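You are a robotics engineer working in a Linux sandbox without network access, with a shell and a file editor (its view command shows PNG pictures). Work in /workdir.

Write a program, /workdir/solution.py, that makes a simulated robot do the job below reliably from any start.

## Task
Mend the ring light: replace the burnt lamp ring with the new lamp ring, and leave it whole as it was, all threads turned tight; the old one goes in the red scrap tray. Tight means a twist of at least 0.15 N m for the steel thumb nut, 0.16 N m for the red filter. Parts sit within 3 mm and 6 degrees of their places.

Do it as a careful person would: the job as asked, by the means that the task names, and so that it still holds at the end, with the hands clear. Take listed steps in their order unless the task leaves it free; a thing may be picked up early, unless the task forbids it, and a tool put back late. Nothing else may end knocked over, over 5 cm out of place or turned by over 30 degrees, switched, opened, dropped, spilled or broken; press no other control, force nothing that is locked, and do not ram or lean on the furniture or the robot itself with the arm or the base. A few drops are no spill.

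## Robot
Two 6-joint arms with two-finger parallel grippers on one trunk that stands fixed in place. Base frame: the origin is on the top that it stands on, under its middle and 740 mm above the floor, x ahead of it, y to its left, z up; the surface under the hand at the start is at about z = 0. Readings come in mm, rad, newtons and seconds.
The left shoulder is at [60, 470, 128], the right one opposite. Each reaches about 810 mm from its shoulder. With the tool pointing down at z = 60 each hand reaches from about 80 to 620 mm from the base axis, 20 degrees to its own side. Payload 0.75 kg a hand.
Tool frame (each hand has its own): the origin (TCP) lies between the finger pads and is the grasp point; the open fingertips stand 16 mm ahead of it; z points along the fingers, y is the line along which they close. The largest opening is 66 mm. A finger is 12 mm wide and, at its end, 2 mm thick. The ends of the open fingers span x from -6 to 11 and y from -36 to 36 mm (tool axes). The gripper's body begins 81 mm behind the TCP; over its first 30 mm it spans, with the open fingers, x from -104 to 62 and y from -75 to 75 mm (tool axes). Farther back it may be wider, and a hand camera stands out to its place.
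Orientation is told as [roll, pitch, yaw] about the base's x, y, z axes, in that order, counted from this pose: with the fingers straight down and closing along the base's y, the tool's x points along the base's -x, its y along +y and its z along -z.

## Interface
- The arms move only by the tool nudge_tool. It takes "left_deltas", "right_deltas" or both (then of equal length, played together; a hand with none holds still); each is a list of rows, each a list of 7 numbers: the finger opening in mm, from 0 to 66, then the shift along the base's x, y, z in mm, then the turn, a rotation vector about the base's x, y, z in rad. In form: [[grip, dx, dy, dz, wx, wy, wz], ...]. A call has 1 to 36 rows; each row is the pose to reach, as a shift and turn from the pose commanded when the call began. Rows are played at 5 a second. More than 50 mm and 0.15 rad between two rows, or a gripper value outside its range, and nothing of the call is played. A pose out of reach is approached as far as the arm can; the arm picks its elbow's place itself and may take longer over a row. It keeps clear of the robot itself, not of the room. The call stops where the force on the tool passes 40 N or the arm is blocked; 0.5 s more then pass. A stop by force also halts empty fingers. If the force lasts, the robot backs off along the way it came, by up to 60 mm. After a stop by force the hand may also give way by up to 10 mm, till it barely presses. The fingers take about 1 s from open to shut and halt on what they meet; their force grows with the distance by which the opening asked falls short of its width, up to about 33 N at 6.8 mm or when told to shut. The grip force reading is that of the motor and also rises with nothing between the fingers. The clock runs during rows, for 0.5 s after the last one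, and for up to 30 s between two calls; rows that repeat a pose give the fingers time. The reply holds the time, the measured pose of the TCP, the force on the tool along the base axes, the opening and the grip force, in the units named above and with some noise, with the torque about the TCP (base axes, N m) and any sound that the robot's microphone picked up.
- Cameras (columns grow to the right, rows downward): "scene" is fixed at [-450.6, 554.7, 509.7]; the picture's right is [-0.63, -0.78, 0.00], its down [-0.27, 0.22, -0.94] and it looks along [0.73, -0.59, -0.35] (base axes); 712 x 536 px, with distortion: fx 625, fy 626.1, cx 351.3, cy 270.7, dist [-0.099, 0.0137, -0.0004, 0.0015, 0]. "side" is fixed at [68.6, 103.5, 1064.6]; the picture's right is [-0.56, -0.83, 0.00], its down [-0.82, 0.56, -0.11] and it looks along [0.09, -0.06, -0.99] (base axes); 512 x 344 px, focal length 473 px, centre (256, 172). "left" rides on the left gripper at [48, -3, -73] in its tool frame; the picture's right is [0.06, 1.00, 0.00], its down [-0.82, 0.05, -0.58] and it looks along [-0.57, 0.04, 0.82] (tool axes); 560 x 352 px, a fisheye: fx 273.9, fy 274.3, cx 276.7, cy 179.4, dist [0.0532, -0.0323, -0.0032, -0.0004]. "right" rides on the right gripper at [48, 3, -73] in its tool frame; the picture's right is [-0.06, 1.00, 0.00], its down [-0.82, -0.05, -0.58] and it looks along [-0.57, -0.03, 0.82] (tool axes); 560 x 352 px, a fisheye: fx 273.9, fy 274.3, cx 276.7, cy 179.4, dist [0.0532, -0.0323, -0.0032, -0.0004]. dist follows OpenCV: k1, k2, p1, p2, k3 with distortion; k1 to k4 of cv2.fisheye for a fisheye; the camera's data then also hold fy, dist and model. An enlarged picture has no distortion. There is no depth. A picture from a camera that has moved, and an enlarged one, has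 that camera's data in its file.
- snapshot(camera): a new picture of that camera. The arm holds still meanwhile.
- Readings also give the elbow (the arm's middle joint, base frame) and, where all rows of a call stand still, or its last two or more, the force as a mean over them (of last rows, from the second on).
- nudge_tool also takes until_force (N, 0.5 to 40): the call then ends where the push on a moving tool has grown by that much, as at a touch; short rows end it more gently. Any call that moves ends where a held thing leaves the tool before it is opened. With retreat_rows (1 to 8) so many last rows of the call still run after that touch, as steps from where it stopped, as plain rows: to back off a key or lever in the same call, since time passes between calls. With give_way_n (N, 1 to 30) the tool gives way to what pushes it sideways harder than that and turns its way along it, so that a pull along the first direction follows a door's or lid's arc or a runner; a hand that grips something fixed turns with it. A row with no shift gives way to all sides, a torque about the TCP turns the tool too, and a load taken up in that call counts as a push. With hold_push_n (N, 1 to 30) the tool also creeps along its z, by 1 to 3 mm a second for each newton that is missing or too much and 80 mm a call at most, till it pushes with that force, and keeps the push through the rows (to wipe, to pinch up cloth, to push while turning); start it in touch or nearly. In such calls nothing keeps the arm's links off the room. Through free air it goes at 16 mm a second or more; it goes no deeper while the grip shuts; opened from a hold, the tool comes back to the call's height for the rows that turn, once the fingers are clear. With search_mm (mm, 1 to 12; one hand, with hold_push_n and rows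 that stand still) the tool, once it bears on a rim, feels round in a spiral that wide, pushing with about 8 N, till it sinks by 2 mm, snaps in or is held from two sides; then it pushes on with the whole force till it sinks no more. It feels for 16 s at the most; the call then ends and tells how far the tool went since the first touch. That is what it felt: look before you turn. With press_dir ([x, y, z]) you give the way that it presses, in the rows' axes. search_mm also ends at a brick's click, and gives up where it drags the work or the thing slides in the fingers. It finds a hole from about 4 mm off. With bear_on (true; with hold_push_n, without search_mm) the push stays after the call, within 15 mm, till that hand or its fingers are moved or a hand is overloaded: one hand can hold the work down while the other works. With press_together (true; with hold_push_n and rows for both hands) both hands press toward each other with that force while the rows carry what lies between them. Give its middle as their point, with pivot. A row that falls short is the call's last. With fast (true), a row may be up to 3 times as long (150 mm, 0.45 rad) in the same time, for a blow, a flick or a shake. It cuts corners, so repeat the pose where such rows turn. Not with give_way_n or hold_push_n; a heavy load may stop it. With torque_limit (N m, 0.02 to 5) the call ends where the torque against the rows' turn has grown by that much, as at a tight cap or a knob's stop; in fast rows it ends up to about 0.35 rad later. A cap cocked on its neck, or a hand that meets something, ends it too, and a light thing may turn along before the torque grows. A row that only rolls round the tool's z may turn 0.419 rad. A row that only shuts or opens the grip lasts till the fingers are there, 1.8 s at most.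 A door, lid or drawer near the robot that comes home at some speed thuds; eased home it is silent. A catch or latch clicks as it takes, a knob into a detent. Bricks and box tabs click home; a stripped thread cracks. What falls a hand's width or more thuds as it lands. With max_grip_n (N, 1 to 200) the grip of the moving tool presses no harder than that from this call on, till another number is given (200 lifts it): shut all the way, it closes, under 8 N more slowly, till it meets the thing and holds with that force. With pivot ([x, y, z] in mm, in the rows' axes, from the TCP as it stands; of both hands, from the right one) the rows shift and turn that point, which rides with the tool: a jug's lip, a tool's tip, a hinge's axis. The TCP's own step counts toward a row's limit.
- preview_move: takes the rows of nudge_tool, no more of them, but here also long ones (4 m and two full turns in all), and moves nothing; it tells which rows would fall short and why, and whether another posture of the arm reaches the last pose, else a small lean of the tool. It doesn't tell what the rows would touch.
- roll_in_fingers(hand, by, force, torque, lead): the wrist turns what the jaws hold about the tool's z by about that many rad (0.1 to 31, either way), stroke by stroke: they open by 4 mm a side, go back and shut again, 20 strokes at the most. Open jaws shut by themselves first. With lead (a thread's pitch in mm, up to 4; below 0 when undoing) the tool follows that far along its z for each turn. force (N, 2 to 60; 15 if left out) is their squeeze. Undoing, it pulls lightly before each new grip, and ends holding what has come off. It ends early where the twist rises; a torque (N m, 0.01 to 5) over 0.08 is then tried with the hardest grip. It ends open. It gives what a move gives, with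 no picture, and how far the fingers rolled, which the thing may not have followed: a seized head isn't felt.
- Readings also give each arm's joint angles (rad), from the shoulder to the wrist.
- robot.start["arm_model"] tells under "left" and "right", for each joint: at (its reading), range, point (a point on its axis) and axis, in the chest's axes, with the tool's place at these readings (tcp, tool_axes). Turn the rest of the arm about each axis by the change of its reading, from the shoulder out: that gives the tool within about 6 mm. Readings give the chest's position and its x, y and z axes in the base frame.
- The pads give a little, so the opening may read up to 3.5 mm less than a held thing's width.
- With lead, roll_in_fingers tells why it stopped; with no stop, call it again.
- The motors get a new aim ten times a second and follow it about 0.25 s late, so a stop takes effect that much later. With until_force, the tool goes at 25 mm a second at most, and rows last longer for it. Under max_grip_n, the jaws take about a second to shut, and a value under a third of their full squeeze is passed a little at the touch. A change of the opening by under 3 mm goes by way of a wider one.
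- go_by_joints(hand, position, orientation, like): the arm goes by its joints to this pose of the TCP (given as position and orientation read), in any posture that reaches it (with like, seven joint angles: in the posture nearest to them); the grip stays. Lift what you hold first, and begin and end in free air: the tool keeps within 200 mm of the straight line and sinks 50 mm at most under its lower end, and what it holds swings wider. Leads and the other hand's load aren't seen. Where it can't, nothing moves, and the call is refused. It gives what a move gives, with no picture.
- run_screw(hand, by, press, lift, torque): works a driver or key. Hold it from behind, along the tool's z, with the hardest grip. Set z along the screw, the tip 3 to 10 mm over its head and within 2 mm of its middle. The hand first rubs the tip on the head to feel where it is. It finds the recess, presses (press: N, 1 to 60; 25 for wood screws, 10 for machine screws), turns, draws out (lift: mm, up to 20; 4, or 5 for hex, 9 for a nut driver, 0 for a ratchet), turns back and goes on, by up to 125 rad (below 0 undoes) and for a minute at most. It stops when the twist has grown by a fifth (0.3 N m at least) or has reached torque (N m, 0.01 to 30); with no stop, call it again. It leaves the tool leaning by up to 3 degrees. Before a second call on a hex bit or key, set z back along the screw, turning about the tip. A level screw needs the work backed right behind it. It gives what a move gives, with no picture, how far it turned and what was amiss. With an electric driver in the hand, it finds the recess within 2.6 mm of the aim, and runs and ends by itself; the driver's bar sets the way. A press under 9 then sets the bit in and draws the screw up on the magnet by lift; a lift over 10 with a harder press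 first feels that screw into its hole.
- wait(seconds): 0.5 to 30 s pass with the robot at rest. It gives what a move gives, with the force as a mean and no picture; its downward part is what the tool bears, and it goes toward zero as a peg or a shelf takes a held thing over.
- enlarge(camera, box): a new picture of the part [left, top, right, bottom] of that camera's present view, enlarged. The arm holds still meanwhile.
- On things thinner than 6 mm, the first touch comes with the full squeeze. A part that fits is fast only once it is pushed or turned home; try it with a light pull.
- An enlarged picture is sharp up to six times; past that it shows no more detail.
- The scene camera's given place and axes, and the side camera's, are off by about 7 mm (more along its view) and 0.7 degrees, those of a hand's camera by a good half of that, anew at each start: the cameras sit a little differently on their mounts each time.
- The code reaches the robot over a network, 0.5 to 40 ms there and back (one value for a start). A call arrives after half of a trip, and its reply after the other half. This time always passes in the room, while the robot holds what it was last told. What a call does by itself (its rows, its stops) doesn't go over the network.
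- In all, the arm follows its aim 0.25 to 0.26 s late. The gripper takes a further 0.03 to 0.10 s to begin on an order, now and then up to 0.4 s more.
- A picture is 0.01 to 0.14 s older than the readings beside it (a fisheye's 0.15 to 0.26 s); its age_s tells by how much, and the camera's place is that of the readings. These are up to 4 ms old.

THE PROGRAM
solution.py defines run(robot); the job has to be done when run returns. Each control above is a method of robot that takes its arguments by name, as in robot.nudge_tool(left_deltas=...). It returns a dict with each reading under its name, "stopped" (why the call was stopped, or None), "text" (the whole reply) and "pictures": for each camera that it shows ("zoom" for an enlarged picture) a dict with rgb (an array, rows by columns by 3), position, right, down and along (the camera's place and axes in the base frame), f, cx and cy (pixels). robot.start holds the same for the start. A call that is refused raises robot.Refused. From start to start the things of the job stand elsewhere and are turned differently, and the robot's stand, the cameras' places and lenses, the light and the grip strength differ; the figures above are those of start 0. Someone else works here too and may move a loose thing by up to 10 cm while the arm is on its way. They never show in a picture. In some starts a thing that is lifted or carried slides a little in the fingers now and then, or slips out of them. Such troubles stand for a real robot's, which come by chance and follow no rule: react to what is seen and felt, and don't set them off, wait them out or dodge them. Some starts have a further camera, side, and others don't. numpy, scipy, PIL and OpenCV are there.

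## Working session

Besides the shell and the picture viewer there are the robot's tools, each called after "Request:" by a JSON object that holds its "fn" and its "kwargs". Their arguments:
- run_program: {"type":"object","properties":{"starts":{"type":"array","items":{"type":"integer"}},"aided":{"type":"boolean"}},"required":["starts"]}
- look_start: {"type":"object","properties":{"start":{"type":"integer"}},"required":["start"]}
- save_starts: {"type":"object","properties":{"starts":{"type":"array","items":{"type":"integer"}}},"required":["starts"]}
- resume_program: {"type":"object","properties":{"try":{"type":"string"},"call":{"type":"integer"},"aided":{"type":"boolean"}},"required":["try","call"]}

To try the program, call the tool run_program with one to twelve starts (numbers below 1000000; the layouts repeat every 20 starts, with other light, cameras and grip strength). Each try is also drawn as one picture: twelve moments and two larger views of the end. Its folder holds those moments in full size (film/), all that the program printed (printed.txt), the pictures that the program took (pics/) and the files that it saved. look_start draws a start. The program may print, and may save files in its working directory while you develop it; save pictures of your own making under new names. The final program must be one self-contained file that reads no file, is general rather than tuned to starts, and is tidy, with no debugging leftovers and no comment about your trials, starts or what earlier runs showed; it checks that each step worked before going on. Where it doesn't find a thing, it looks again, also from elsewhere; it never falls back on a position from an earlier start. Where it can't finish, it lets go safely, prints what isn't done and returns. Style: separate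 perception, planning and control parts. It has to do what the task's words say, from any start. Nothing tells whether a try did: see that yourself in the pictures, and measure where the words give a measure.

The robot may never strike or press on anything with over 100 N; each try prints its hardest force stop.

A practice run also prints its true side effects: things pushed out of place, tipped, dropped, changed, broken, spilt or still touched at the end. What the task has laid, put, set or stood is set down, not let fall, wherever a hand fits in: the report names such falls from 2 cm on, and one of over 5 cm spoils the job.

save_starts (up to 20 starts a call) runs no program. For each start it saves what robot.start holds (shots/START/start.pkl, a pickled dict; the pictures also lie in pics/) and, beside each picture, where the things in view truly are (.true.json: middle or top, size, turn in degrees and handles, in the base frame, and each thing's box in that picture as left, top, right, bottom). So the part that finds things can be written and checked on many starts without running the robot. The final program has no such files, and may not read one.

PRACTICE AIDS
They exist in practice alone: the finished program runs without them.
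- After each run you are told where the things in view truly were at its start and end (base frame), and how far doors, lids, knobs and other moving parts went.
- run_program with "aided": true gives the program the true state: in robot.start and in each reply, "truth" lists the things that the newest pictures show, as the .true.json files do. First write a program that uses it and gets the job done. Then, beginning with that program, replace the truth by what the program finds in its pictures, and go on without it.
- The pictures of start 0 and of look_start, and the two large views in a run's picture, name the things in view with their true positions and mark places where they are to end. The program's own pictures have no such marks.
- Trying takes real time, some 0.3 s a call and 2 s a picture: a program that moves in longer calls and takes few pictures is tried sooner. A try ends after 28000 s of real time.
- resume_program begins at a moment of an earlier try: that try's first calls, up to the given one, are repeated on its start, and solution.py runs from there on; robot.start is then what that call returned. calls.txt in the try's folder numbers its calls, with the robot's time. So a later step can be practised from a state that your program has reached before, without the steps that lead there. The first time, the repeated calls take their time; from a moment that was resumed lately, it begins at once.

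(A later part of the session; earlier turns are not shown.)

```bash
cd /workdir; cat src/a_geometry.py src/b_shapes.py src/bb_parts.py
```

```text
"""Mend the ring light: take it apart, swap the lamp ring, and put it together again.

Lengths are in mm, angles in rad, poses are 4 x 4 matrices. The file has five parts: geometry,
the shapes of things, perception, planning, and control (one hand, then the job itself).
"""
import math
from contextlib import suppress
from dataclasses import dataclass, replace

import cv2
import numpy as np
from scipy import ndimage
from scipy.optimize import least_squares
from scipy.spatial import ConvexHull
from scipy.spatial.transform import Rotation

# ======================================================================================
# Geometry
# ======================================================================================

DOWN = np.diag([-1.0, 1.0, -1.0])
UP = np.array([0.0, 0.0, 1.0])


class Trouble(Exception):
    """A step could not be done."""


def turn(vector):
    return cv2.Rodrigues(np.array(vector, float))[0]


def turn_vector(R):
    return Rotation.from_matrix(R).as_rotvec()


def pose(R=None, p=(0, 0, 0)):
    T = np.eye(4)
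    T[:3, 3] = p
    if R is not None:
        T[:3, :3] = R
    return T


def shift(x, y, z):
    return pose(None, (x, y, z))


def standing(p, yaw=0.0):
    """The pose of a thing that stands upright at p."""
    return pose(turn([0, 0, yaw]), p)


def pointing_down(p, yaw):
    """The pose of a tool at p with its fingers straight down."""
    return pose(turn([0, 0, yaw]) @ DOWN, p)


def inv(T):
    return pose(T[:3, :3].T, -T[:3, :3].T @ T[:3, 3])


def apply(T, points):
    return np.asarray(points, float) @ T[:3, :3].T + T[:3, 3]


def twist(x, pivot=(0, 0, 0)):
    """The pose that turns by x[:3] about a pivot and shifts by x[3:]."""
    R = turn(x[:3])
    return pose(R, pivot - R @ pivot + x[3:])


def gap(A, B, pivot=(0, 0, 0)):
    """The x for which B = A @ twist(x, pivot)."""
    E = inv(A) @ B
    return np.r_[turn_vector(E[:3, :3]), apply(E, pivot) - pivot]


def apart(A, B):
    """The distance between two poses, seen from above."""
    return np.linalg.norm((A - B)[:2, 3])


def spread(degrees, mm):
    """Standard deviations for the six parts of a twist."""
    return np.r_[np.radians(degrees) * np.ones(3), mm * np.ones(3)]


def wrap(angle, period=2 * math.pi):
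    return (angle + period / 2) % period - period / 2


def yaw_of(T):
    """The turn about the vertical of an upright thing or of a tool that points down."""
    return math.atan2(-T[0, 1], T[1, 1])


def tilt_of(T):
    return math.acos(np.clip(T[2, 2], -1, 1))


def orthonormal(columns):
    u, _, vt = np.linalg.svd(np.array(columns, float).T)
    return u @ vt


def heading(angle):
    return np.array([math.cos(angle), math.sin(angle), 0.0])


class Kinematics:
    """One arm's six joints, as the robot describes them."""

    JOINTS = [0, 1, 3, 4, 5, 6]

    def __init__(self, start, side):
        model = start["arm_model"][side]
        chest = pose(orthonormal(start["chest axes"]), start["chest position"])
        self.rest = np.array(model["at"])[self.JOINTS]
        self.limits = np.array(model["range"])[self.JOINTS]
        self.points = apply(chest, np.array(model["point"])[self.JOINTS])
        axes = np.array(model["axis"])[self.JOINTS] @ chest[:3, :3].T
        self.axes = axes / np.linalg.norm(axes, axis=1, keepdims=True)
        self.tool = chest @ pose(orthonormal(model["tool_axes"]), model["tcp"])
        self.shoulder, elbow, wrist = self.points[[1, 2, 4]]
        self.span = np.linalg.norm(elbow - self.shoulder) + np.linalg.norm(wrist - elbow)
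        self.hand_length = np.linalg.norm(self.tool[:3, 3] - wrist)
        self.clockwise = np.eye(6)[5] * np.sign(self.axes[5] @ self.tool[:3, 2])

    def chain(self, q):
        T, axes, points = np.eye(4), [], []
        for axis, point, angle in zip(self.axes, self.points, q - self.rest):
            axes.append(T[:3, :3] @ axis)
            points.append(apply(T, point))
            R = turn(axis * angle)
            T = T @ pose(R, point - R @ point)
        return T @ self.tool, np.array(axes), np.array(points)

    def forward(self, q):
        return self.chain(q)[0]

    def inverse(self, T, q):
        """The joint angles near q that bring the tool to T, or as near to it as the arm gets."""
        q = np.array(q, float)
        for _ in range(25):
            F, axes, points = self.chain(q)
            J = np.r_[axes.T * 200, np.cross(axes, F[:3, 3] - points).T]
            error = np.r_[turn_vector(T[:3, :3] @ F[:3, :3].T) * 200, T[:3, 3] - F[:3, 3]]
            step = np.linalg.solve(J.T @ J + 4 * np.eye(6), J.T @ error)
            q += step * min(1, 0.3 / max(abs(step).max(), 1e-9))
            if abs(step).max() < 2e-5:
                break
        return q


# ======================================================================================
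# Shapes
# ======================================================================================

def circle(centre, radius, count):
    """Points on a circle and the tangents there."""
    a = np.arange(count) * 2 * math.pi / count
    return np.array(centre) + radius * np.c_[np.cos(a), np.sin(a)], np.c_[-np.sin(a), np.cos(a)]


def lifted(points, z):
    return np.c_[points, np.full(len(points), z)]


class Prism:
    """A convex solid with upright sides; bores are (x, y, radius). Its edges count by weight."""

    def __init__(self, outline, z0, z1, bores=(), weight=1.0, foot=True):
        self.outline = np.array(outline, float)
        self.z0, self.z1, self.bores, self.weight, self.foot = z0, z1, bores, weight, foot
        sides = np.roll(self.outline, -1, 0) - self.outline
        self.lengths = np.linalg.norm(sides, axis=1)
        self.tangents = sides / self.lengths[:, None]
        self.normals = np.c_[self.tangents[:, 1], -self.tangents[:, 0]]
        walls = np.c_[lifted(self.normals, 0), -(self.normals * self.outline).sum(1)]
        self.planes = np.r_[walls, [[0, 0, 1, -z1], [0, 0, -1, z0]]]

    def rim(self, step):
        counts = np.maximum(1, np.round(self.lengths / step)).astype(int)
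        side = np.repeat(np.arange(len(counts)), counts)
        along = np.concatenate([(np.arange(n) + 0.5) / n for n in counts]) * self.lengths[side]
        return self.outline[side] + self.tangents[side] * along[:, None], self.tangents[side]

    def flanks(self, eye):
        facing = ((eye[:2] - self.outline) * self.normals).sum(1) > 0
        return self.outline[facing != np.roll(facing, 1)]

    def edges(self, eye, step):
        """Points on the edges that face an eye, and the edges' directions there."""
        rim, tangents = self.rim(step)
        facing = ((eye[:2] - rim) * np.c_[tangents[:, 1], -tangents[:, 0]]).sum(1) > 0
        found = []
        for z, face_seen, wanted in ((self.z1, eye[2] > self.z1, True),
                                     (self.z0, eye[2] < self.z0, self.foot or eye[2] < self.z0)):
            seen = (facing | face_seen) & wanted
            found.append((lifted(rim[seen], z), lifted(tangents[seen], 0)))
            for x, y, radius in self.bores if face_seen else ():
                points, along = circle((x, y), radius, max(14, int(2 * math.pi * radius / step)))
                found.append((lifted(points, z), lifted(along, 0)))
        heights = np.arange(self.z0 + step / 2, self.z1 - step / 4, step)
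        for corner in self.flanks(eye):
            found.append((np.c_[np.tile(corner, (len(heights), 1)), heights],
                          np.tile(UP, (len(heights), 1))))
        return tuple(np.concatenate(column) for column in zip(*found))


class Round(Prism):
    """An upright cylinder."""

    def __init__(self, radius, z0, z1, at=(0, 0), bore=0, **options):
        self.centre, self.radius = np.array(at, float), radius
        bores = [(*at, bore)] if bore else ()
        super().__init__(circle(at, radius, 18)[0], z0, z1, bores, **options)

    def rim(self, step):
        return circle(self.centre, self.radius, max(10, int(2 * math.pi * self.radius / step)))

    def flanks(self, eye):
        towards = eye[:2] - self.centre
        distance = np.linalg.norm(towards)
        if distance <= self.radius:
            return []
        a = math.atan2(towards[1], towards[0]) + np.array([-1, 1]) * math.acos(self.radius / distance)
        return self.centre + self.radius * np.c_[np.cos(a), np.sin(a)]


class Wire:
    """Straight edges that hide nothing."""

    weight = 1.0
    planes = np.array([[0.0, 0.0, 0.0, 1.0]])

    def __init__(self, segments):
        self.segments = np.array(segments, float)

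    def edges(self, eye, step):
        points, directions = [], []
        for a, b in self.segments:
            length = np.linalg.norm(b - a)
            along = np.linspace(0.1, 0.9, max(4, int(2 * length / step)))
            points.append(a + (b - a) * along[:, None])
            directions.append(np.tile((b - a) / length, (len(along), 1)))
        return np.concatenate(points), np.concatenate(directions)


def block(half_x, half_y, z0, z1, **options):
    corners = [(half_x, -half_y), (half_x, half_y), (-half_x, half_y), (-half_x, -half_y)]
    return Prism(corners, z0, z1, **options)


def lozenge(z0, z1, **options):
    """The outline that the lamp clamp and the shelf under the rings share."""
    half = [(26, -14), (26, 14), (10, 52.9), (-10, 52.9)]
    return Prism(half + [(-x, -y) for x, y in half], z0, z1, **options)


# The gripper, in its tool frame.
TIP = 16.0              # the fingertips stand this far ahead of the TCP
WIDEST = 66.0


def finger_edges(width):
    """The edges of the two fingers that the hand's camera sees in outline."""
    edges = [[(8.5, -0.18, 16), (-1.4, -0.18, 16.1)],
             [(-1.6, -0.15, 15.7), (-14.5, 3.43, -19.6)],
             [(8.63, 1.9, 15.1), (15.8, 17.37, -20.4)]]
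    return [Wire([[(x, side * (width / 2 + y), z) for x, y, z in edge]
                  for edge in edges for side in (1, -1)])]


def finger_hulls(width):
    """The bounding planes of each finger, a little generous."""
    levels = ((17, (-3.5, 10.5), (-0.8, 3)), (-45, (-27, 25), (3, 30)), (-80, (-33, 37), (3, 30)))
    hulls = []
    for side in (1, -1):
        corners = [(x, side * (width / 2 + y), z) for z, xs, ys in levels for x in xs for y in ys]
        hulls.append(np.unique(ConvexHull(corners).equations.round(6), axis=0))
    return hulls


def gripper_sections(opening):
    """Points that fill the gripper's cross-sections, each with its height above the fingertips."""
    def patch(x0, x1, y0, y1):
        xs, ys = (np.linspace(a, b, 2 + int((b - a) / 8)) for a, b in ((x0, x1), (y0, y1)))
        return [(x, side * y) for x in xs for y in ys for side in (1, -1)]

    sections = [(low, patch(-2.5 - 0.36 * high, 9 + 0.27 * high, opening / 2, opening / 2 + min(2 + 0.43 * high, 30)))
                for low, high in ((0, 14), (14, 30), (30, 60), (60, 97))]
    sections.append((84, patch(30, 64, 0, 30)))
    sections.append((95, patch(-37, 37, 0, 77) + patch(-104, -30, 0, 50)))
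    sections.append((128, patch(-104, 80, 0, 77)))
    return [(low, np.array(points)) for low, points in sections]


# The robot's own mast, in the base frame.
MAST = [Round(56, 0, 62), Round(37, 0, 104), Round(26, 0, 150, (-7, 0)), Round(30, 0, 500, (-28, 0))]

# The ring light, with its origin on the table under the barrel and its posts along y.
POST_Y = 43.0
BARREL_TOP = 126.0
STUD_TOP = 130.0
LEAD = 1.0 / (2 * math.pi)      # the threads' advance for each radian
FRAME = [block(44.3, 59.4, 0, 8), block(22.1, 22.1, 7, 57, weight=0.5, foot=False),
         block(19.7, 35.6, 7, 34.6, weight=0.5, foot=False), lozenge(57, 62),
         Round(12.3, 62, 124.3, weight=0.7, foot=False)]
FRAME += [Round(5.9, 62, 109, (0, y), foot=False) for y in (-POST_Y, POST_Y)]
FRAME += [Round(2.9, 109, 128, (0, y), foot=False) for y in (-POST_Y, POST_Y)]
FRAME += [Round(4.15, 7, 8.5, (x, y), foot=False) for x in (-33.1, 33.1) for y in (-48.1, 48.1)]

# The scrap tray, with its long sides along y.
TRAY_INSIDE = (45.0, 55.0)
TRAY_FLOOR = 4.0


@dataclass(eq=False)
class Thing:
    """A part of the light, or the tray. Its origin is the middle of its underside."""

    name: str
    kind: str               # "ring", "clamp", "nut", "filter" or "tray"
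    colour: str
    width: float            # along its x, between the faces that the fingers hold
    height: float
    hold: float = 0.0       # the height of the fingertips above its underside when it is held
    seat: tuple = None      # its place in the light's frame
    bore: float = 0.0       # the radius of the hole in its top
    thread: float = 0.0     # the lift at which its thread begins
    lift: float = 0.0       # how far above its seat it sits while it is on the light
    place: np.ndarray = None    # its pose while it lies loose

    @property
    def threaded(self):
        return self.thread > 0

    @property
    def round(self):
        return self.kind in ("ring", "nut", "filter")

    @property
    def entry(self):
        """The lift at which it comes free of the barrel or the studs."""
        return (STUD_TOP if self.kind in ("clamp", "nut") else BARREL_TOP) - self.seat[2]

    def solids(self, x=0.0, y=0.0, z=0.0, foot=True):
        top = z + self.height
        if self.kind == "clamp":
            return [lozenge(z, top, bores=[(0, 0, self.bore), (0, POST_Y, 4.4), (0, -POST_Y, 4.4)])]
        if self.kind == "tray":
            a, b = TRAY_INSIDE
            rim = [[(s * a, -b, top), (s * a, b, top)] for s in (1, -1)]
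            rim += [[(-a, s * b, top), (a, s * b, top)] for s in (1, -1)]
            return [block(a + 4.5, b + 4.5, z, top), Wire(rim)]
        bottom = z + (5.2 if self.kind == "nut" else 0)
        return [Round(self.width / 2, bottom, top, (x, y), self.bore, foot=foot or self.kind == "nut")]

    def grasp(self, spinning=False):
        """Its pose in the frame of a tool that holds it mid-pad, or on its axis to spin it."""
        off_axis = 0.7 if spinning else 2.8
        return pose(DOWN @ turn(UP * math.pi / 2), (off_axis, 0, TIP + self.hold))


def list_parts():
    """The light's parts from the bottom up."""
    return [Thing("burnt lamp ring", "ring", "brown", 51.4, 12, 4, (0, 0, 62), 13.4),
            Thing("reflector ring", "ring", "gold", 51.4, 12, 3.5, (0, 0, 76), 15.3),
            Thing("diffuser ring", "ring", "white", 51.4, 10, 3, (0, 0, 88), 13.4),
            Thing("polariser ring", "ring", "blue", 51.4, 10, 3, (0, 0, 98), 13.4),
            Thing("lamp clamp", "clamp", "black", 52, 8, 2.5, (0, 0, 109), 13.8),
            Thing("left thumb nut", "nut", "steel", 22.8, 15.8, 5.5, (0, POST_Y, 117), 4.0, 6.1),
            Thing("right thumb nut", "nut", "steel", 22.8, 15.8, 5.5, (0, -POST_Y, 117), 4.0, 6.1),
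            Thing("red filter", "filter", "red", 34.7, 14.1, 4.5, (0, 0, 117), 0.0, 2.0)]


def light_solids(mounted):
    return FRAME + [s for part in mounted for s in part.solids(*(part.seat + UP * part.lift), foot=False)]
```

```bash
cd /workdir; cat src/c_vision.py src/d_find.py
```

```text
# ======================================================================================
# Perception
# ======================================================================================

class View:
    """A picture with its camera's data."""

    def __init__(self, picture):
        self.rgb = np.ascontiguousarray(picture["rgb"])
        self.focal = np.array([picture["f"], picture.get("fy", picture["f"])])
        self.centre = np.array([picture["cx"], picture["cy"]])
        self.model, self.dist = picture.get("model"), picture.get("dist")
        axes = orthonormal([picture["right"], picture["down"], picture["along"]])
        self.camera = pose(axes, picture["position"])
        self.tone = cv2.GaussianBlur(16 * np.sqrt(self.rgb.astype(np.float32) + 8), (0, 0), 0.8)
        self.smooth = cv2.GaussianBlur(self.rgb.astype(np.float32), (0, 0), 1.2)
        self.blockers, self.table = [], None

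    def project(self, Q):
        """The pixels of points given in the camera's frame."""
        if self.model == "fisheye":
            r = np.maximum(np.hypot(Q[:, 0], Q[:, 1]), 1e-9)
            a = np.minimum(np.arctan2(r, Q[:, 2]), 1.3)
            bent = a * (1 + sum(k * a ** (2 * i + 2) for i, k in enumerate(self.dist)))
            return Q[:, :2] * (bent / r)[:, None] * self.focal + self.centre
        flat = Q[:, :2] / np.maximum(Q[:, 2:], 1)
        if self.model is not None:
            r2 = np.minimum((flat ** 2).sum(1, keepdims=True), 1.5)
            flat = flat * (1 + self.dist[0] * r2 + self.dist[1] * r2 ** 2)
        return flat * self.focal + self.centre

    def shows(self, Q, border=4):
        """Which of these points (camera frame) fall within the picture."""
        u = self.project(Q)
        size = np.array(self.rgb.shape[1::-1])
        ahead = Q[:, 2] > np.maximum(5, 0.56 * np.linalg.norm(Q, axis=1))
        return ahead & (u > border).all(1) & (u < size - 1 - border).all(1)

    def sees(self, Q):
        """Which of these points (camera frame) are shown, and not hidden by the hand or its load."""
        return unhidden(Q, self.shows(Q), self.blockers)

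    def edge_peaks(self, pixels, normals, reach):
        """Where, and how strongly, the picture changes along a normal through each pixel."""
        offsets = np.arange(-reach - 2.0, reach + 2.5)
        tangents = np.c_[-normals[:, 1], normals[:, 0]]
        profile = 0
        for beside in (-2, 0, 2):
            at = (pixels + beside * tangents)[:, None] + offsets[:, None] * normals[:, None]
            profile = profile + cv2.remap(self.tone, at.astype(np.float32), None, cv2.INTER_LINEAR,
                                          borderMode=cv2.BORDER_REPLICATE) / 3
        slope = np.linalg.norm(profile[:, 2:] - profile[:, :-2], axis=2) / 2
        before, here, after = slope[:, :-2], slope[:, 1:-1], slope[:, 2:]
        peak = (here > before) & (here >= after)
        fraction = 0.5 * (before - after) / np.minimum(before - 2 * here + after, -1e-6)
        return offsets[2:-2] + np.where(peak, fraction, 0), np.where(peak, here, 0)


def hidden(points, eye, planes):
    """Which points a convex solid hides from an eye."""
    a = points @ planes[:, :3].T + planes[:, 3]
    b = planes[:, :3] @ eye + planes[:, 3]
    with np.errstate(divide="ignore", invalid="ignore"):
        crossing = a / (a - b)
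    enter = np.where(a > b, crossing, -np.inf).max(1)
    leave = np.where(a < b, crossing, np.inf).min(1)
    return (np.maximum(enter, 0.004) < np.minimum(leave, 1)) & ~((a > 0) & (b > 0)).any(1)


def unhidden(Q, seen, blockers):
    """Which of the seen points (camera frame) no blocker hides."""
    seen = seen.copy()
    for planes in blockers:
        rest = np.flatnonzero(seen)
        seen[rest[hidden(Q[rest], np.zeros(3), planes)]] = False
    return seen


def screens(solids, T):
    """The solids of a thing at T (camera frame), as planes that may hide other things."""
    return [solid.planes @ inv(T) for solid in solids]


def visible_edges(view, solids, T, blockers, step):
    """Edge points of a thing at T (camera frame) that the view shows, with directions and weights."""
    eye = inv(T)[:3, 3]
    found = [(i, *solid.edges(eye, step)) for i, solid in enumerate(solids) if solid.weight]
    owner = np.concatenate([np.full(len(points), i) for i, points, _ in found])
    P, D = (np.concatenate([entry[k] for entry in found]) for k in (1, 2))
    Q = apply(T, P)
    seen = view.shows(Q)
    for i, solid in enumerate(solids):
        others = np.flatnonzero(seen & (owner != i))
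        seen[others[hidden(P[others], eye, solid.planes)]] = False
    seen = unhidden(Q, seen, blockers)
    return P[seen], D[seen], np.array([solid.weight for solid in solids])[owner[seen]]


@dataclass
class Fit:
    """A thing's pose in a camera's frame, the share of its edges found, and the pose's weight."""

    T: np.ndarray
    score: float = 0.0
    information: np.ndarray = None

    def whitener(self, floor):
        covariance = np.linalg.inv(self.information) + np.diag(floor ** 2)
        return np.linalg.cholesky(np.linalg.inv(covariance)).T


FINE = (3, 2, 1.3, 1)
NEAR = (10, 7, 5) + FINE
FAR = (25, 16) + NEAR


def fit_edges(view, solids, expected, sigma, blockers=(), scales=NEAR, pivot=(0, 0, 0),
              start=None, step=2.0):
    """Draws a model onto the picture's edges, from coarse to fine scales (in pixels)."""
    T = expected if start is None else start
    pivot, prior = np.array(pivot, float), np.diag(1 / sigma ** 2)
    for scale in scales:
        P, D, weights = visible_edges(view, solids, T, blockers, step)
        if len(P) < 12:
            return Fit(T)
        Q = apply(T, P)
        pixels = view.project(Q)
        along = view.project(Q + 0.2 * D @ T[:3, :3].T) - pixels
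        length = np.maximum(np.linalg.norm(along, axis=1), 1e-9)
        normals = np.c_[along[:, 1], -along[:, 0]] / length[:, None]
        weights = weights * np.minimum(1, length / 0.2 * Q[:, 2] / view.focal[0])
        offsets, slope = view.edge_peaks(pixels, normals, int(2.5 * scale + 1))
        rank = slope / np.maximum(slope.max(1, keepdims=True), 1e-6)
        strength = slope ** 2 / (slope ** 2 + 25) * np.sqrt(np.minimum(1, rank + 0.05))
        for _ in range(4):
            Q = apply(T, P)
            misses = offsets - ((view.project(Q) - pixels) * normals).sum(1, keepdims=True)
            likely = strength * np.exp(-0.5 * (misses / scale) ** 2)
            total = likely.sum(1)
            residual = (likely * misses).sum(1) / np.maximum(total, 1e-9)
            w = weights * total / (total + 0.15) / (4 * scale ** 2)
            n = normals * view.focal
            pull = np.c_[n, -(n * Q[:, :2]).sum(1) / Q[:, 2]] / Q[:, 2:] @ T[:3, :3]
            J = np.c_[np.cross(P - pivot, pull), pull]
            H = (J.T * w) @ J + prior
            x = np.linalg.solve(H, J.T @ (w * residual) - prior @ gap(expected, T, pivot))
            T = T @ twist(x, pivot)
    return Fit(T, float(likely.max(1) @ weights / weights.sum()), H)


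def search_edges(view, solids, expected, sigma, blockers=(), pivot=(0, 0, 0), tries=8, step=2.0):
    """The best of several fits, begun from poses scattered about the expected one."""
    pivot, dice = np.array(pivot, float), np.random.default_rng(0)
    fits = []
    for k in range(tries):
        start = expected @ twist(dice.normal(size=6) * sigma * 0.7 * (k > 1), pivot)
        scales = (FAR if k % 2 else NEAR)[:-2]
        fits.append(fit_edges(view, solids, expected, sigma, blockers, scales, pivot, start, 1.5 * step))
    best = max(fits, key=lambda fit: fit.score - 0.004 * np.sum((gap(expected, fit.T, pivot) / sigma) ** 2))
    return fit_edges(view, solids, expected, sigma, blockers, FINE[1:], pivot, best.T, step)


class Calibration:
    """Learns from pictures where a hand truly is for given joint readings.

    Its unknowns are the joints' zero errors, the camera's seat on the hand and a shift of the
    whole arm. What they leave unexplained in the last picture is kept as a local correction.
    """

    PRIOR = np.r_[np.full(6, 0.04), spread(0.4, 4), 20, 20, 5]
    PIVOT = np.array([0.0, 0.0, 100.0])

    def __init__(self, arm, mount):
        self.arm, self.nominal_mount = arm, mount
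        self.x = np.zeros(15)
        self.fingers, self.sightings, self.local = None, [], np.eye(4)

    @property
    def mount(self):
        return self.nominal_mount @ twist(self.x[6:12])

    def modelled(self, q, x=None):
        x = self.x if x is None else x
        return shift(*x[12:]) @ self.arm.forward(q + x[:6])

    def tool(self, q):
        return self.local @ self.modelled(q)

    def joints(self, T, near):
        goal = shift(*-self.x[12:]) @ inv(self.local) @ T
        return self.arm.inverse(goal, near + self.x[:6]) - self.x[:6]

    def add_fingers(self, fit):
        self.fingers = fit.T, fit.whitener(spread(0.6, 0.1))
        self.solve()

    def add_sighting(self, q, fit, place):
        """Takes in that a thing whose place is known was seen at joint angles q."""
        if len(self.sightings) < 14 and all(abs(q - old[0]).max() > 0.1 for old in self.sightings):
            self.sightings.append((q, fit.T, fit.whitener(spread(0.2, 0.8)), place))
            self.solve()
        self.local = place @ inv(fit.T) @ inv(self.modelled(q) @ self.mount)

    def solve(self):
        def residuals(x):
            mount = self.nominal_mount @ twist(x[6:12])
            rows = [x / self.PRIOR]
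            if self.fingers:
                rows.append(self.fingers[1] @ gap(self.fingers[0], inv(mount)))
            for q, seen, whitener, place in self.sightings:
                rows.append(whitener @ gap(seen, inv(self.modelled(q, x) @ mount) @ place, self.PIVOT))
            return np.concatenate(rows)

        self.x = least_squares(residuals, self.x, x_scale=self.PRIOR, loss="soft_l1", f_scale=2.5,
                               max_nfev=12).x


# Hue (degrees), saturation, and brightness against the table's, once the colour cast is taken out.
TABLE_COLOUR = np.array([170.0, 155.0, 128.0])
COLOURS = {"red": ((-25, 14), (0.3, 1), (0.25, 9)),
           "brown": ((5, 34), (0.33, 0.85), (0.08, 0.75)),
           "gold": ((32, 60), (0.52, 1), (0.5, 9)),
           "green": ((85, 175), (0.25, 1), (0.15, 9)),
           "blue": ((195, 255), (0.22, 1), (0.2, 9)),
           "white": ((-180, 360), (0, 0.15), (0.75, 9)),
           "black": ((-180, 360), (0, 0.4), (0, 0.85)),
           "steel": ((-180, 360), (0, 0.33), (0, 9))}


def table_colour(view):
    """The table's colour in a picture that shows little else below the camera."""
    height, width = view.rgb.shape[:2]
    return np.median(view.rgb[:height // 3, width // 5:-width // 5].reshape(-1, 3), axis=0)


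def colours_at(view, Q):
    """The colours of points (camera frame), as shares of the table's colour."""
    columns, rows = np.round(view.project(Q)).astype(int).T
    return view.smooth[rows, columns] / view.table


def colour_share(view, Q, colour, blockers=()):
    """The share of those points (camera frame) in view that have this colour."""
    Q = Q[unhidden(Q, view.sees(Q), blockers)]
    if len(Q) < 8:
        return 0.0
    rgb = np.float32(colours_at(view, Q) * TABLE_COLOUR / TABLE_COLOUR[0])
    hsv = cv2.cvtColor(rgb[None], cv2.COLOR_RGB2HSV)[0]
    hsv[:, 0] -= 360 * (hsv[:, 0] > 300)
    low, high = np.array(COLOURS[colour]).T
    return float(((hsv >= low) & (hsv <= high)).all(1).mean())


def looks_bare(view, Q):
    """Which of these points (camera frame) have the colour of the table, lit or in shadow."""
    shade = np.log(colours_at(view, Q) + 0.01)
    level = shade.mean(1)
    return (abs(shade - level[:, None]).max(1) < 0.055) & (level > -0.75) & (level < 0.4)


def face_points(thing):
    """Points spread over a thing's top face."""
    if thing.kind == "tray":
        return lifted(circle((0, 0), 25, 40)[0], TRAY_FLOOR)
    radii = np.interp([0.25, 0.5, 0.75], [0, 1], [thing.bore, thing.width / 2])
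    return lifted(np.concatenate([circle((0, 0), radius, 30)[0] for radius in radii]), thing.height)


class Overhead:
    """The edges in a view, redrawn from straight above and true to scale at one height."""

    def __init__(self, view, height):
        eye = view.camera[:3, 3]
        self.cell = max(0.7, (eye[2] - height) / view.focal[0])
        count = int(0.7 * (eye[2] - height) / self.cell)
        self.corner = eye[:2] - 2 * count * self.cell
        coarse = self.corner + (np.indices((count, count)).reshape(2, -1).T * 4 + 1.5) * self.cell
        Q = apply(inv(view.camera), lifted(coarse, height))
        size = (4 * count, 4 * count)
        pixels = cv2.resize(np.float32(view.project(Q)).reshape(count, count, 2), size)
        seen = cv2.resize(np.float32(view.sees(Q)).reshape(count, count), size) > 0.99
        picture = cv2.remap(view.tone, pixels, None, cv2.INTER_LINEAR, borderMode=cv2.BORDER_REPLICATE)
        gx, gy = (cv2.Sobel(picture, -1, *order, scale=1 / 8) for order in ((0, 1), (1, 0)))
        doubled = np.dstack([(gx * gx - gy * gy).sum(2), 2 * (gx * gy).sum(2)])
        energy = (gx * gx + gy * gy).sum(2)
        self.edges = cv2.GaussianBlur(doubled * (seen / (energy + 12))[..., None], (0, 0), 0.8)

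    def match(self, points, directions):
        """For each cell, how well an outline that is centred there agrees with the edges."""
        cells = np.round(points / self.cell).astype(int)
        half = abs(cells).max()
        angle = 2 * np.arctan2(directions[:, 0], -directions[:, 1])
        score = 0
        for channel, wave in enumerate((np.cos(angle), np.sin(angle))):
            kernel = np.zeros((2 * half + 1, 2 * half + 1), np.float32)
            np.add.at(kernel, tuple((cells + half).T), wave / len(wave))
            score = score + cv2.filter2D(self.edges[..., channel], -1, kernel, borderType=cv2.BORDER_CONSTANT)
        return score


def propose(view, thing, level, count=8):
    """Poses at which the outline of a thing that stands at this level might lie."""
    overhead = Overhead(view, level + thing.height)
    found = [solid.edges(UP * 1e5, 2 * overhead.cell) for solid in thing.solids()]
    points, directions = (np.concatenate(column) for column in zip(*found))
    on_top = points[:, 2] > thing.height - 0.01
    yaws = [0.0] if thing.round else np.arange(0, math.pi, math.pi / 36)
    scores = np.array([overhead.match(*(a[on_top] @ turn(UP * yaw).T[:, :2] for a in (points, directions)))
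                       for yaw in yaws])
    best = scores.max(0)
    peaks = np.argwhere((best > 0.15) & (best == ndimage.maximum_filter(best, int(12 / overhead.cell))))
    peaks = sorted(map(tuple, peaks), key=lambda peak: -best[peak])[:count]
    return [standing((*(overhead.corner + np.array(peak) * overhead.cell), level),
                     yaws[scores[:, peak[0], peak[1]].argmax()]) for peak in peaks]


def find_loose(view, thing, level=0.0, wanted=lambda p: True):
    """The pose of a thing that lies flat at this level and at a wanted place, or None."""
    best, best_score = None, 0.0
    for guess in propose(view, thing, level):
        expected = inv(view.camera) @ guess
        if not wanted(guess[:3, 3]) or colour_share(view, apply(expected, face_points(thing)), thing.colour) < 0.3:
            continue
        sigma = np.r_[0.012, 0.012, 0.01 if thing.round else 0.1, 4, 4, 1.5]
        fit = fit_edges(view, thing.solids(), expected, sigma, view.blockers, NEAR[2:],
                        (0, 0, thing.height), step=1.2)
        if fit.score > max(best_score, 0.42):
            found = view.camera @ fit.T
            best, best_score = standing((*found[:2, 3], level), yaw_of(found)), fit.score
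    return best


def find_held(view, part, expected):
    """The fit of a part between the fingers (camera frame), or None. A slight tilt counts as none."""
    def fit_with(tilt, start, scales):
        sigma = np.r_[np.radians([tilt, 0.7, 0.5 if part.round else 1.5]), 1.5, 3, 3]
        return fit_edges(view, part.solids(), expected, sigma, view.fingers, scales, (0, 0, part.hold + 2), start, 1.0)

    free = fit_with(8, None, FAR)
    level = fit_with(0.7, None, NEAR)
    fit = free if free.score > level.score + 0.05 else level
    return fit if fit.score > 0.4 else None


def find_on_light(view, part, light, others, lifts):
    """How far above its seat a part sits on the light (camera frame), or None if it is not there."""
    seat, blockers = light @ shift(*part.seat), view.blockers + screens(light_solids(others), light)
    sigma = np.r_[0.008, 0.008, 0.004, 0.4, 0.4, 3]
    fits = [fit_edges(view, part.solids(foot=False), seat @ shift(0, 0, lift), sigma, blockers, NEAR[2:],
                      (0, 0, part.height), step=1.0) for lift in lifts]
    for fit in sorted(fits, key=lambda fit: -fit.score):
        lift = apply(inv(seat) @ fit.T, UP * part.height)[2] - part.height
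        colour = colour_share(view, apply(fit.T, face_points(part)), part.colour, blockers)
        if fit.score > 0.42 and colour > 0.2 and lift > -2.5:
            return max(lift, 0.0)
    return None


def find_light(view, parts):
    """The fit of the whole light under the red filter, or None if the view doesn't show it."""
    cap, solids = parts[-1], light_solids(parts)
    top = np.add(cap.seat, UP * cap.height)
    for guess in propose(view, cap, cap.seat[2], count=20):
        if colour_share(view, apply(inv(view.camera) @ guess, face_points(cap)), cap.colour) < 0.4:
            continue
        guesses = [inv(view.camera) @ guess @ standing(np.negative(cap.seat), yaw)
                   for yaw in np.arange(-0.5, 0.5, 1 / 8) * math.pi]
        fits = [fit_edges(view, solids, T, spread(5, 12), view.blockers, NEAR[:-2], top, step=4) for T in guesses]
        fit = search_edges(view, solids, max(fits, key=lambda f: f.score).T, spread(3, 5), view.blockers, top)
        if fit.score > 0.5 and tilt_of(view.camera @ fit.T) < 0.2:
            return fit
    return None
```

```bash
cd /workdir; cat src/dd_plan.py src/e_hand.py
```

```text
# ======================================================================================
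# Planning
# ======================================================================================

TRAVEL = 170.0      # at this height of the TCP, a held part clears the light
HOVER = 62.0        # from this height of the TCP, a thing on the table is looked at


class Table:
    """What is known of the table top: where it is bare, and how high things stand on it."""

    CELL = 3.0
    CORNER = np.array([-180.0, -630.0])
    SHAPE = (300, 420)
    SLOPE = 1.5     # what is not known is taken to rise this steeply from where the bare table ends

    def __init__(self):
        self.bare = np.zeros(self.SHAPE, bool)
        self.points = lifted(self.CORNER + np.indices(self.SHAPE).reshape(2, -1).T * self.CELL, 0)

    def update(self, view, light):
        """Takes in a view. Only a steep look, past the light, can show that a place is taken."""
        eye, bare = view.camera[:3, 3], self.bare.reshape(-1)
        slant = np.linalg.norm(self.points - eye * [1, 1, 0], axis=1) / eye[2]
        cells = np.flatnonzero(slant < 1.4)
        Q = apply(inv(view.camera), self.points[cells])
        seen = view.sees(Q)
        cells, Q = cells[seen], Q[seen]
        free = looks_bare(view, Q)
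        steep = unhidden(Q, slant[cells] < 0.6, screens([block(35, 65, 0, 140)], inv(view.camera) @ light))
        bare[cells[free | steep]] = free[free | steep]

    def lies_open(self, p, width):
        """Whether bare table has been seen round a place, as it is not round a printed picture."""
        cells = np.round((circle(p[:2], 0.7 * width + 22, 40)[0] - self.CORNER) / self.CELL).astype(int)
        inside = ((cells >= 0) & (cells < self.SHAPE)).all(1)
        return self.bare[tuple(cells[inside].T)].sum() >= 12

    def covered(self, solid, T, margin):
        """The cells under a solid that stands at T."""
        near = np.flatnonzero(abs(self.points - T[:3, 3]).max(1) < 110)
        walls = solid.planes[:-2]
        inside = (apply(inv(T), self.points[near])[:, :2] @ walls[:, :2].T + walls[:, 3] < margin).all(1)
        return np.unravel_index(near[inside], self.SHAPE)

    def heights(self, standing_solids, hollows, absent):
        """The height of each cell. Both arguments list (solid, pose); a hollow is cut down to its top."""
        known = np.zeros(self.SHAPE)
        for thing in absent:
            self.bare[self.covered(thing.solids()[0], thing.place, 14)] = True
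        for solid, T in standing_solids:
            if isinstance(solid, Prism):
                self.bare[self.covered(solid, T, 14)] = True
                cells = self.covered(solid, T, 1)
                known[cells] = np.maximum(known[cells], T[2, 3] + solid.z1)
        for solid, T in hollows:
            known[self.covered(solid, T, -1)] = solid.z1
        bare = ~ndimage.binary_opening(~self.bare, np.ones((3, 3)), border_value=1)
        patches = ndimage.label(ndimage.binary_opening(bare, np.ones((6, 6))))[0]
        unknown = (patches == 0) | (np.bincount(patches.ravel())[patches] < 600)
        return np.maximum(known, ndimage.distance_transform_edt(unknown) * self.CELL * self.SLOPE)


class Room:
    """The free space above the table at one moment."""

    def __init__(self, heights):
        self.heights, self.distances = heights, {}

    def distance(self, points, z):
        """How far each point is, sideways, from anything that stands higher than z."""
        z = max(round(z), 1)
        if z not in self.distances:
            self.distances[z] = ndimage.distance_transform_edt(self.heights < z) * Table.CELL - Table.CELL / 2
        cells = np.round((points[..., :2] - Table.CORNER) / Table.CELL).astype(int)
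        cells = np.clip(cells, 0, np.array(Table.SHAPE) - 1)
        return self.distances[z][cells[..., 0], cells[..., 1]]

    def clearance(self, p, yaws, opening):
        """For each yaw, the free space round a gripper that points down with its TCP at p."""
        frames = np.array([pointing_down(p, yaw)[:2, :2].T for yaw in yaws])
        return np.min([self.distance(points @ frames + p[:2], p[2] - TIP + max(low - 2, 1)).min(1)
                       for low, points in gripper_sections(opening)], axis=0)


def plan_grasp(hand, room, thing, place, liked_yaw, margin=2):
    """The tool's pose on a thing that stands at a place: with room round it, and near a liked yaw."""
    if not hand.reaches(place[:3, 3] + UP * HOVER):
        return None
    if thing.round:
        yaws = liked_yaw + np.radians(np.arange(-180, 180, 10))
    else:
        yaws = yaw_of(place) + np.array([-1, 1]) * math.pi / 2
    p = place[:3, 3] + UP * (TIP + thing.hold)
    clearance = room.clearance(p, yaws, min(WIDEST, thing.width + 14))
    fits = (abs(hand.last_joint(p, yaws)) < 2.8) & (clearance > margin)
    if not fits.any():
        return None
    merit = np.minimum(clearance, 25) - 2 * abs(wrap(yaws - liked_yaw))
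    yaw = yaws[np.where(fits, merit, -np.inf).argmax()]
    return standing(place[:3, 3], yaw + math.pi / 2) @ inv(thing.grasp())


def plan_parking(hands, others, room, part, light, liked_yaw, avoid=()):
    """A free place near the light at which all these hands can take hold of a part.

    Places that the other hands reach too are kept for passing things on.
    """
    points = lifted(np.mgrid[60:480:10, -420:421:10].reshape(2, -1).T, 0)
    free = room.distance(points, 0) - (55 if part.kind == "clamp" else part.width / 2 + 15)
    spare = np.min([hand.spare_reach(points + UP * HOVER) for hand in hands], axis=0)
    inward = np.min([np.linalg.norm((points - hand.shoulder)[:, :2], axis=1) for hand in hands], axis=0)
    away = np.linalg.norm(points - light[:3, 3], axis=1)
    allowed = (free > 6) & (spare > 12) & (inward > 210) & (away > 115)
    for p in avoid:
        allowed &= np.linalg.norm(points - p, axis=1) > 60
    cost = abs(away - 160) + 6 * np.maximum(0, 25 - free) + 3 * np.maximum(0, 70 - spare)
    cost += np.maximum(0, 300 - inward)
    for hand in others:
        cost += 90 * (hand.spare_reach(points + UP * HOVER) > -20)
    for margin in (16, 9):
        for i in [i for i in np.argsort(cost) if allowed[i]][:150]:
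            place = standing(points[i], liked_yaw + math.pi / 2)
            if all(plan_grasp(hand, room, part, place, liked_yaw, margin) is not None for hand in hands):
                return place
    raise Trouble(f"there is no free place for the {part.name}")


def plan_route(hand, goal):
    """Poses that lead up to the travel height, across, and down to a goal, all within reach."""
    def rise(T):
        p = T[:3, 3]
        top = np.r_[p[:2], max(p[2], TRAVEL)]
        return [pose(T[:3, :3], np.r_[p[:2], max(p[2], min(TRAVEL, hand.ceiling(p)))]),
                pose(T[:3, :3], hand.drawn_in(top))]

    if apart(goal, hand.tool) < 12 and abs(wrap(yaw_of(goal) - yaw_of(hand.tool))) < 0.2:
        return [goal]
    return rise(pointing_down(hand.position, yaw_of(hand.tool))) + rise(goal)[::-1] + [goal]


def survey_poses(hand):
    """Poses from which a hand's camera overlooks its side of the table."""
    side = np.sign(hand.shoulder[1])
    views = ((200, 110, 290, -35), (290, 210, 320, 0), (100, 220, 320, 0), (270, 20, 290, 0), (190, 60, 290, -150))
    return [pointing_down((x, side * y, z), side * math.radians(yaw)) for x, y, z, yaw in views]


def sighting_poses(hand, target, heights):
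    """Poses from which a hand's camera sees a target from three sides."""
    towards = target - hand.shoulder
    yaws = math.atan2(towards[1], towards[0]) + np.array([0, -0.8, 0.8])
    return [pointing_down(hand.drawn_in(np.r_[(target - 45 * heading(yaw))[:2], z], 25), yaw)
            for yaw, z in zip(yaws, heights)]


# ======================================================================================
# Control: one hand
# ======================================================================================

class Hand:
    """Moves one hand to true poses, allowing for its joints' sag, friction and play.

    The robot takes rows as steps from the pose that it was last told, so that pose is kept
    here as the aim. It lies off the reading by the sag, and ahead of it by the stiction.
    """

    STICTION = np.radians([0.15, 0.6, 0.4, 0.18, 0.25, 0.11])   # a joint trails its aim by this
    PLAY = np.radians([0.1, 0.05, 0.05, 0.14, 0.06, 0.07])      # a link trails its motor by this
    SLIGHT = np.radians([0.02, 0.05, 0.05, 0.06, 0.06, 0.1])    # not worth a move
    CLOSE_UP = [137, 0, 417, 280]

    def __init__(self, robot, side):
        self.robot, self.side = robot, side
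        self.arm = Kinematics(robot.start, side)
        self.motors, self.slack, self.sag = None, np.zeros(6), np.zeros(6)
        self.opening, self.load, self.grip, self.table = WIDEST, None, None, None
        self.read(robot.start)
        mount = inv(self.reading) @ View(robot.start["pictures"][side]).camera
        self.calibration, self.aim = Calibration(self.arm, mount), self.reading

    def call(self, control, **arguments):
        try:
            return getattr(self.robot, control)(**arguments)
        except self.robot.Refused as refusal:
            raise Trouble(f"the robot refused: {refusal}") from None

    def read(self, reply):
        def get(name):
            return np.array(reply[f"{self.side}_{name}"], float)

        R = Rotation.from_euler("xyz", get("orientation")).as_matrix() @ DOWN
        self.reading = pose(R, get("position"))
        self.track(self.arm.inverse(self.reading, get("joint angles")[Kinematics.JOINTS]))
        self.width, self.force, self.moment = float(get("width")), get("contact_force"), get("moment")
        self.stopped = reply.get("stopped")

    def track(self, motors):
        if self.motors is not None:
            self.slack = np.clip(self.slack - (motors - self.motors), -self.PLAY, self.PLAY)
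        self.motors = motors

    @property
    def joints(self):
        return self.motors + self.slack

    @property
    def tool(self):
        return self.calibration.tool(self.joints)

    @property
    def position(self):
        return self.tool[:3, 3]

    @property
    def camera(self):
        return self.tool @ self.calibration.mount

    @property
    def shoulder(self):
        return self.arm.shoulder + self.calibration.x[12:]

    def spare_reach(self, p):
        """How much farther the arm could stretch with the tool pointing down at p."""
        return self.arm.span - np.linalg.norm(p + UP * self.arm.hand_length - self.shoulder, axis=-1)

    def reaches(self, p):
        return self.spare_reach(p) > 8 and np.linalg.norm((p - self.shoulder)[:2]) > 150

    def ceiling(self, p):
        """The greatest height that the TCP reaches above p."""
        room = (self.arm.span - 4) ** 2 - np.sum((p - self.shoulder)[:2] ** 2)
        return self.shoulder[2] + math.sqrt(max(room, 0)) - self.arm.hand_length

    def drawn_in(self, p, spare=4):
        """The point at the height of p that is nearest to it and within reach."""
        out = (p - self.shoulder) * [1, 1, 0]
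        limit = math.sqrt((self.arm.span - spare) ** 2 - (p[2] + self.arm.hand_length - self.shoulder[2]) ** 2)
        return p - out * max(0, 1 - limit / np.linalg.norm(out))

    def holds(self, part):
        return self.opening == 0 and abs(self.width - part.width) < 4

    def holds_well(self):
        """Whether the load still sits deep and straight between the fingers."""
        x = gap(self.load.grasp(), self.grip, UP * self.load.hold)
        bite = self.load.height - self.load.hold + x[5]
        return bite > 2.5 and np.linalg.norm(x[:2]) < 0.15 and abs(x[4]) < 7

    def last_joint(self, p, yaws):
        """The last joint's angle with the tool pointing down at p, for each yaw."""
        return wrap(self.joints_for(pointing_down(p, 0))[5] - self.arm.clockwise[5] * np.asarray(yaws))

    def picture(self, close=True):
        """A picture from the hand's camera: enlarged about the fingertips, or its whole view."""
        if close:
            view = View(self.call("enlarge", camera=self.side, box=self.CLOSE_UP)["pictures"]["zoom"])
        else:
            view = View(self.call("snapshot", camera=self.side)["pictures"][self.side])
        self.track(self.arm.inverse(view.camera @ inv(self.calibration.nominal_mount), self.motors))
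        if self.table is None and not close:
            self.table = table_colour(view)
        view.camera, view.table, view.joints = self.camera, self.table, self.joints
        view.fingers = [planes @ self.calibration.mount for planes in finger_hulls(self.width)]
        view.blockers = list(view.fingers)
        if self.load:
            view.blockers += screens(self.load.solids(), inv(self.calibration.mount) @ self.grip)
        return view

    def fix_aim(self):
        """Makes the aim known, by sending the hand to where it is."""
        p, yaw = self.reading[:3, 3], yaw_of(self.reading)
        self.read(self.call("go_by_joints", hand=self.side, position=p.tolist(), orientation=[0.0, 0.0, yaw]))
        self.aim = pointing_down(p, yaw)

    def play(self, steps):
        """Leads the aim through (motor angles, opening) steps, in as many calls as they need."""
        rows, last = [], self.aim
        for angles, opening in steps:
            T = self.arm.forward(angles + self.sag)
            x = gap(last, T)
            only_rolls = np.linalg.norm(x[:2]) < 0.001 and np.linalg.norm(x[3:]) < 0.5
            swing = np.linalg.norm(x[:3]) / (0.41 if only_rolls else 0.145)
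            count = math.ceil(max(1, swing, np.linalg.norm(x[3:]) / 48))
            rows += [(last @ twist(x * (i + 1) / count), opening) for i in range(count)]
            last = T
        for first in range(0, len(rows), 36):
            call = rows[first:first + 36]
            deltas = [[float(v) for v in (opening, *(T - self.aim)[:3, 3],
                                          *turn_vector(T[:3, :3] @ self.aim[:3, :3].T))]
                      for T, opening in call]
            reply = self.call("nudge_tool", **{f"{self.side}_deltas": deltas})
            self.read(reply)
            self.aim, self.opening = call[-1]
            if "out of reach" in reply["text"]:
                self.aim = self.arm.forward(self.motors + self.sag)
            if self.stopped:
                self.aim = self.reading
                raise Trouble(self.stopped)

    def drive(self, path, learn=True):
        """Leads the links through closely spaced joint angles, and leaves the joints relaxed."""
        steps, links, ways = [], self.joints, np.zeros(6)
        for following in path:
            moving = abs(following - links) * math.sqrt(len(path)) > self.SLIGHT
            ways = np.where(moving, np.sign(following - links), ways)
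            links = following
            motors = np.where(ways != 0, links + ways * self.PLAY, self.motors)
            steps.append((motors + ways * self.STICTION, self.opening))
        self.play(steps + [steps[-1], (motors, self.opening)])
        if learn:
            self.sag += 0.5 * np.clip(motors - self.motors, -0.02, 0.02)

    def joints_for(self, goal):
        """The joint angles at a true pose, with the last joint within half a turn of its middle."""
        near = self.joints - self.arm.clockwise * wrap(yaw_of(goal) - yaw_of(self.tool))
        q = self.calibration.joints(goal, near)
        return np.r_[q[:5], wrap(q[5])]

    def move(self, *goals, pace=30.0, learn=True):
        """Straight moves through true poses, at most pace mm a row."""
        start, first, path = self.tool, self.joints, []
        for goal in goals:
            last, way = self.joints_for(goal), goal[:3, 3] - start[:3, 3]
            if np.linalg.norm(way) < 1 and abs(last - first).max() < 0.02 and goal is not goals[-1]:
                continue
            spin = wrap(yaw_of(goal) - yaw_of(start))
            lean = turn_vector((turn(UP * spin) @ start[:3, :3]).T @ goal[:3, :3])
            count = math.ceil(max(1, np.linalg.norm(way) / pace, abs(last - first).max() / 0.12))
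            q = first
            for t in np.arange(1, count + 1) / count:
                R = turn(UP * spin * t) @ start[:3, :3] @ turn(lean * t)
                q = self.calibration.joints(pose(R, start[:3, 3] + way * t), q)
                path.append(np.r_[q[:5], first[5] + (last[5] - first[5]) * t])
            start, first = goal, last
        self.drive(path, learn)

    def joint_step(self, way, spin=(0, 0, 0), free=(0, 1, 3, 4, 5)):
        """The change of the free joints that shifts the fingertips, and turns them as far as it can."""
        T, axes, points = self.arm.chain(self.joints + self.calibration.x[:6])
        J = np.r_[axes.T * 30, np.cross(axes, apply(T, (0, 0, TIP)) - points).T]
        change = np.zeros(6)
        change[list(free)] = np.linalg.lstsq(J[:, free], np.r_[np.multiply(spin, 30), way], rcond=None)[0]
        return change

    def miss(self, goal):
        """The shift of the fingertips and the turn that are missing to a true pose."""
        tool = self.tool
        return apply(goal, (0, 0, TIP)) - apply(tool, (0, 0, TIP)), turn_vector(goal[:3, :3] @ tool[:3, :3].T)

    def settle(self, goal, within=0.6, pace=30.0, tries=5):
        """Moves to a true pose. The last bit is left to the joints that stick the least."""
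        for _ in range(tries):
            way, spin = self.miss(goal)
            high = abs(way[2]) > within + 1
            if np.linalg.norm(way[:2]) < within and not high and np.linalg.norm(spin) < 0.012 * (within + 1):
                return True
            if np.linalg.norm(way) > 4 or np.linalg.norm(spin) > 0.012 * (within + 1):
                self.move(goal, pace=pace)
            else:
                self.drive([self.joints + self.joint_step(way * [1, 1, high], spin)])
        return False

    def touch_down(self, goal):
        """Lowers the load, the last bit step by step, until it bears. False if that is above the goal."""
        self.move(shift(0, 0, 5) @ goal, pace=5, learn=False)
        for height in range(3, -12, -2):
            if self.force[2] > 4.5 or self.miss(goal)[0][2] > 1.5:
                break
            self.move(shift(0, 0, height) @ goal, learn=False)
        return self.miss(goal)[0][2] > -5.5

    def jaws(self, opening):
        self.play([(self.motors, min(opening, WIDEST))] * 2)

    def strain(self, push):
        """The motor angles that press down (above 0) or pull up by so many mm past the stiction."""
        change = self.joint_step((0, 0, -push), free=range(6))
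        return self.motors + change + self.STICTION * np.sign(change) * (abs(change) > self.SLIGHT)

    def roll(self, angle, opening, push=0.0, last_push=0.0):
        """Sets the jaws, then turns the hand clockwise about its own axis while it presses or pulls."""
        count = math.ceil(abs(angle) / 0.4)
        during, after = self.strain(push), self.strain(last_push)
        steps = [(self.motors, self.opening), (self.motors, opening)] if opening != self.opening else []
        steps += [(during, opening)] * (push != 0 and opening != self.opening)
        steps += [(during + self.arm.clockwise * angle * (i + 1) / count, opening) for i in range(count)]
        self.play(steps + [(after + self.arm.clockwise * angle, opening)] * 2)

    def pulls_free(self, height):
        """Goes on pulling at what is gripped. True if it follows, well above where the hand was."""
        for _ in range(4):
            if self.force[2] < -10 or self.position[2] > height + 7:
                break
            self.play([(self.strain(-5), 0)] * 3)
        return self.position[2] > height + 7

    def rise(self, height):
        self.move(pose(self.tool[:3, :3], np.r_[self.position[:2], height]), pace=12, learn=False)

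    def twist_felt(self):
        """The torque with which the work resists a clockwise turn."""
        return -float(self.moment @ self.reading[:3, 2])
```

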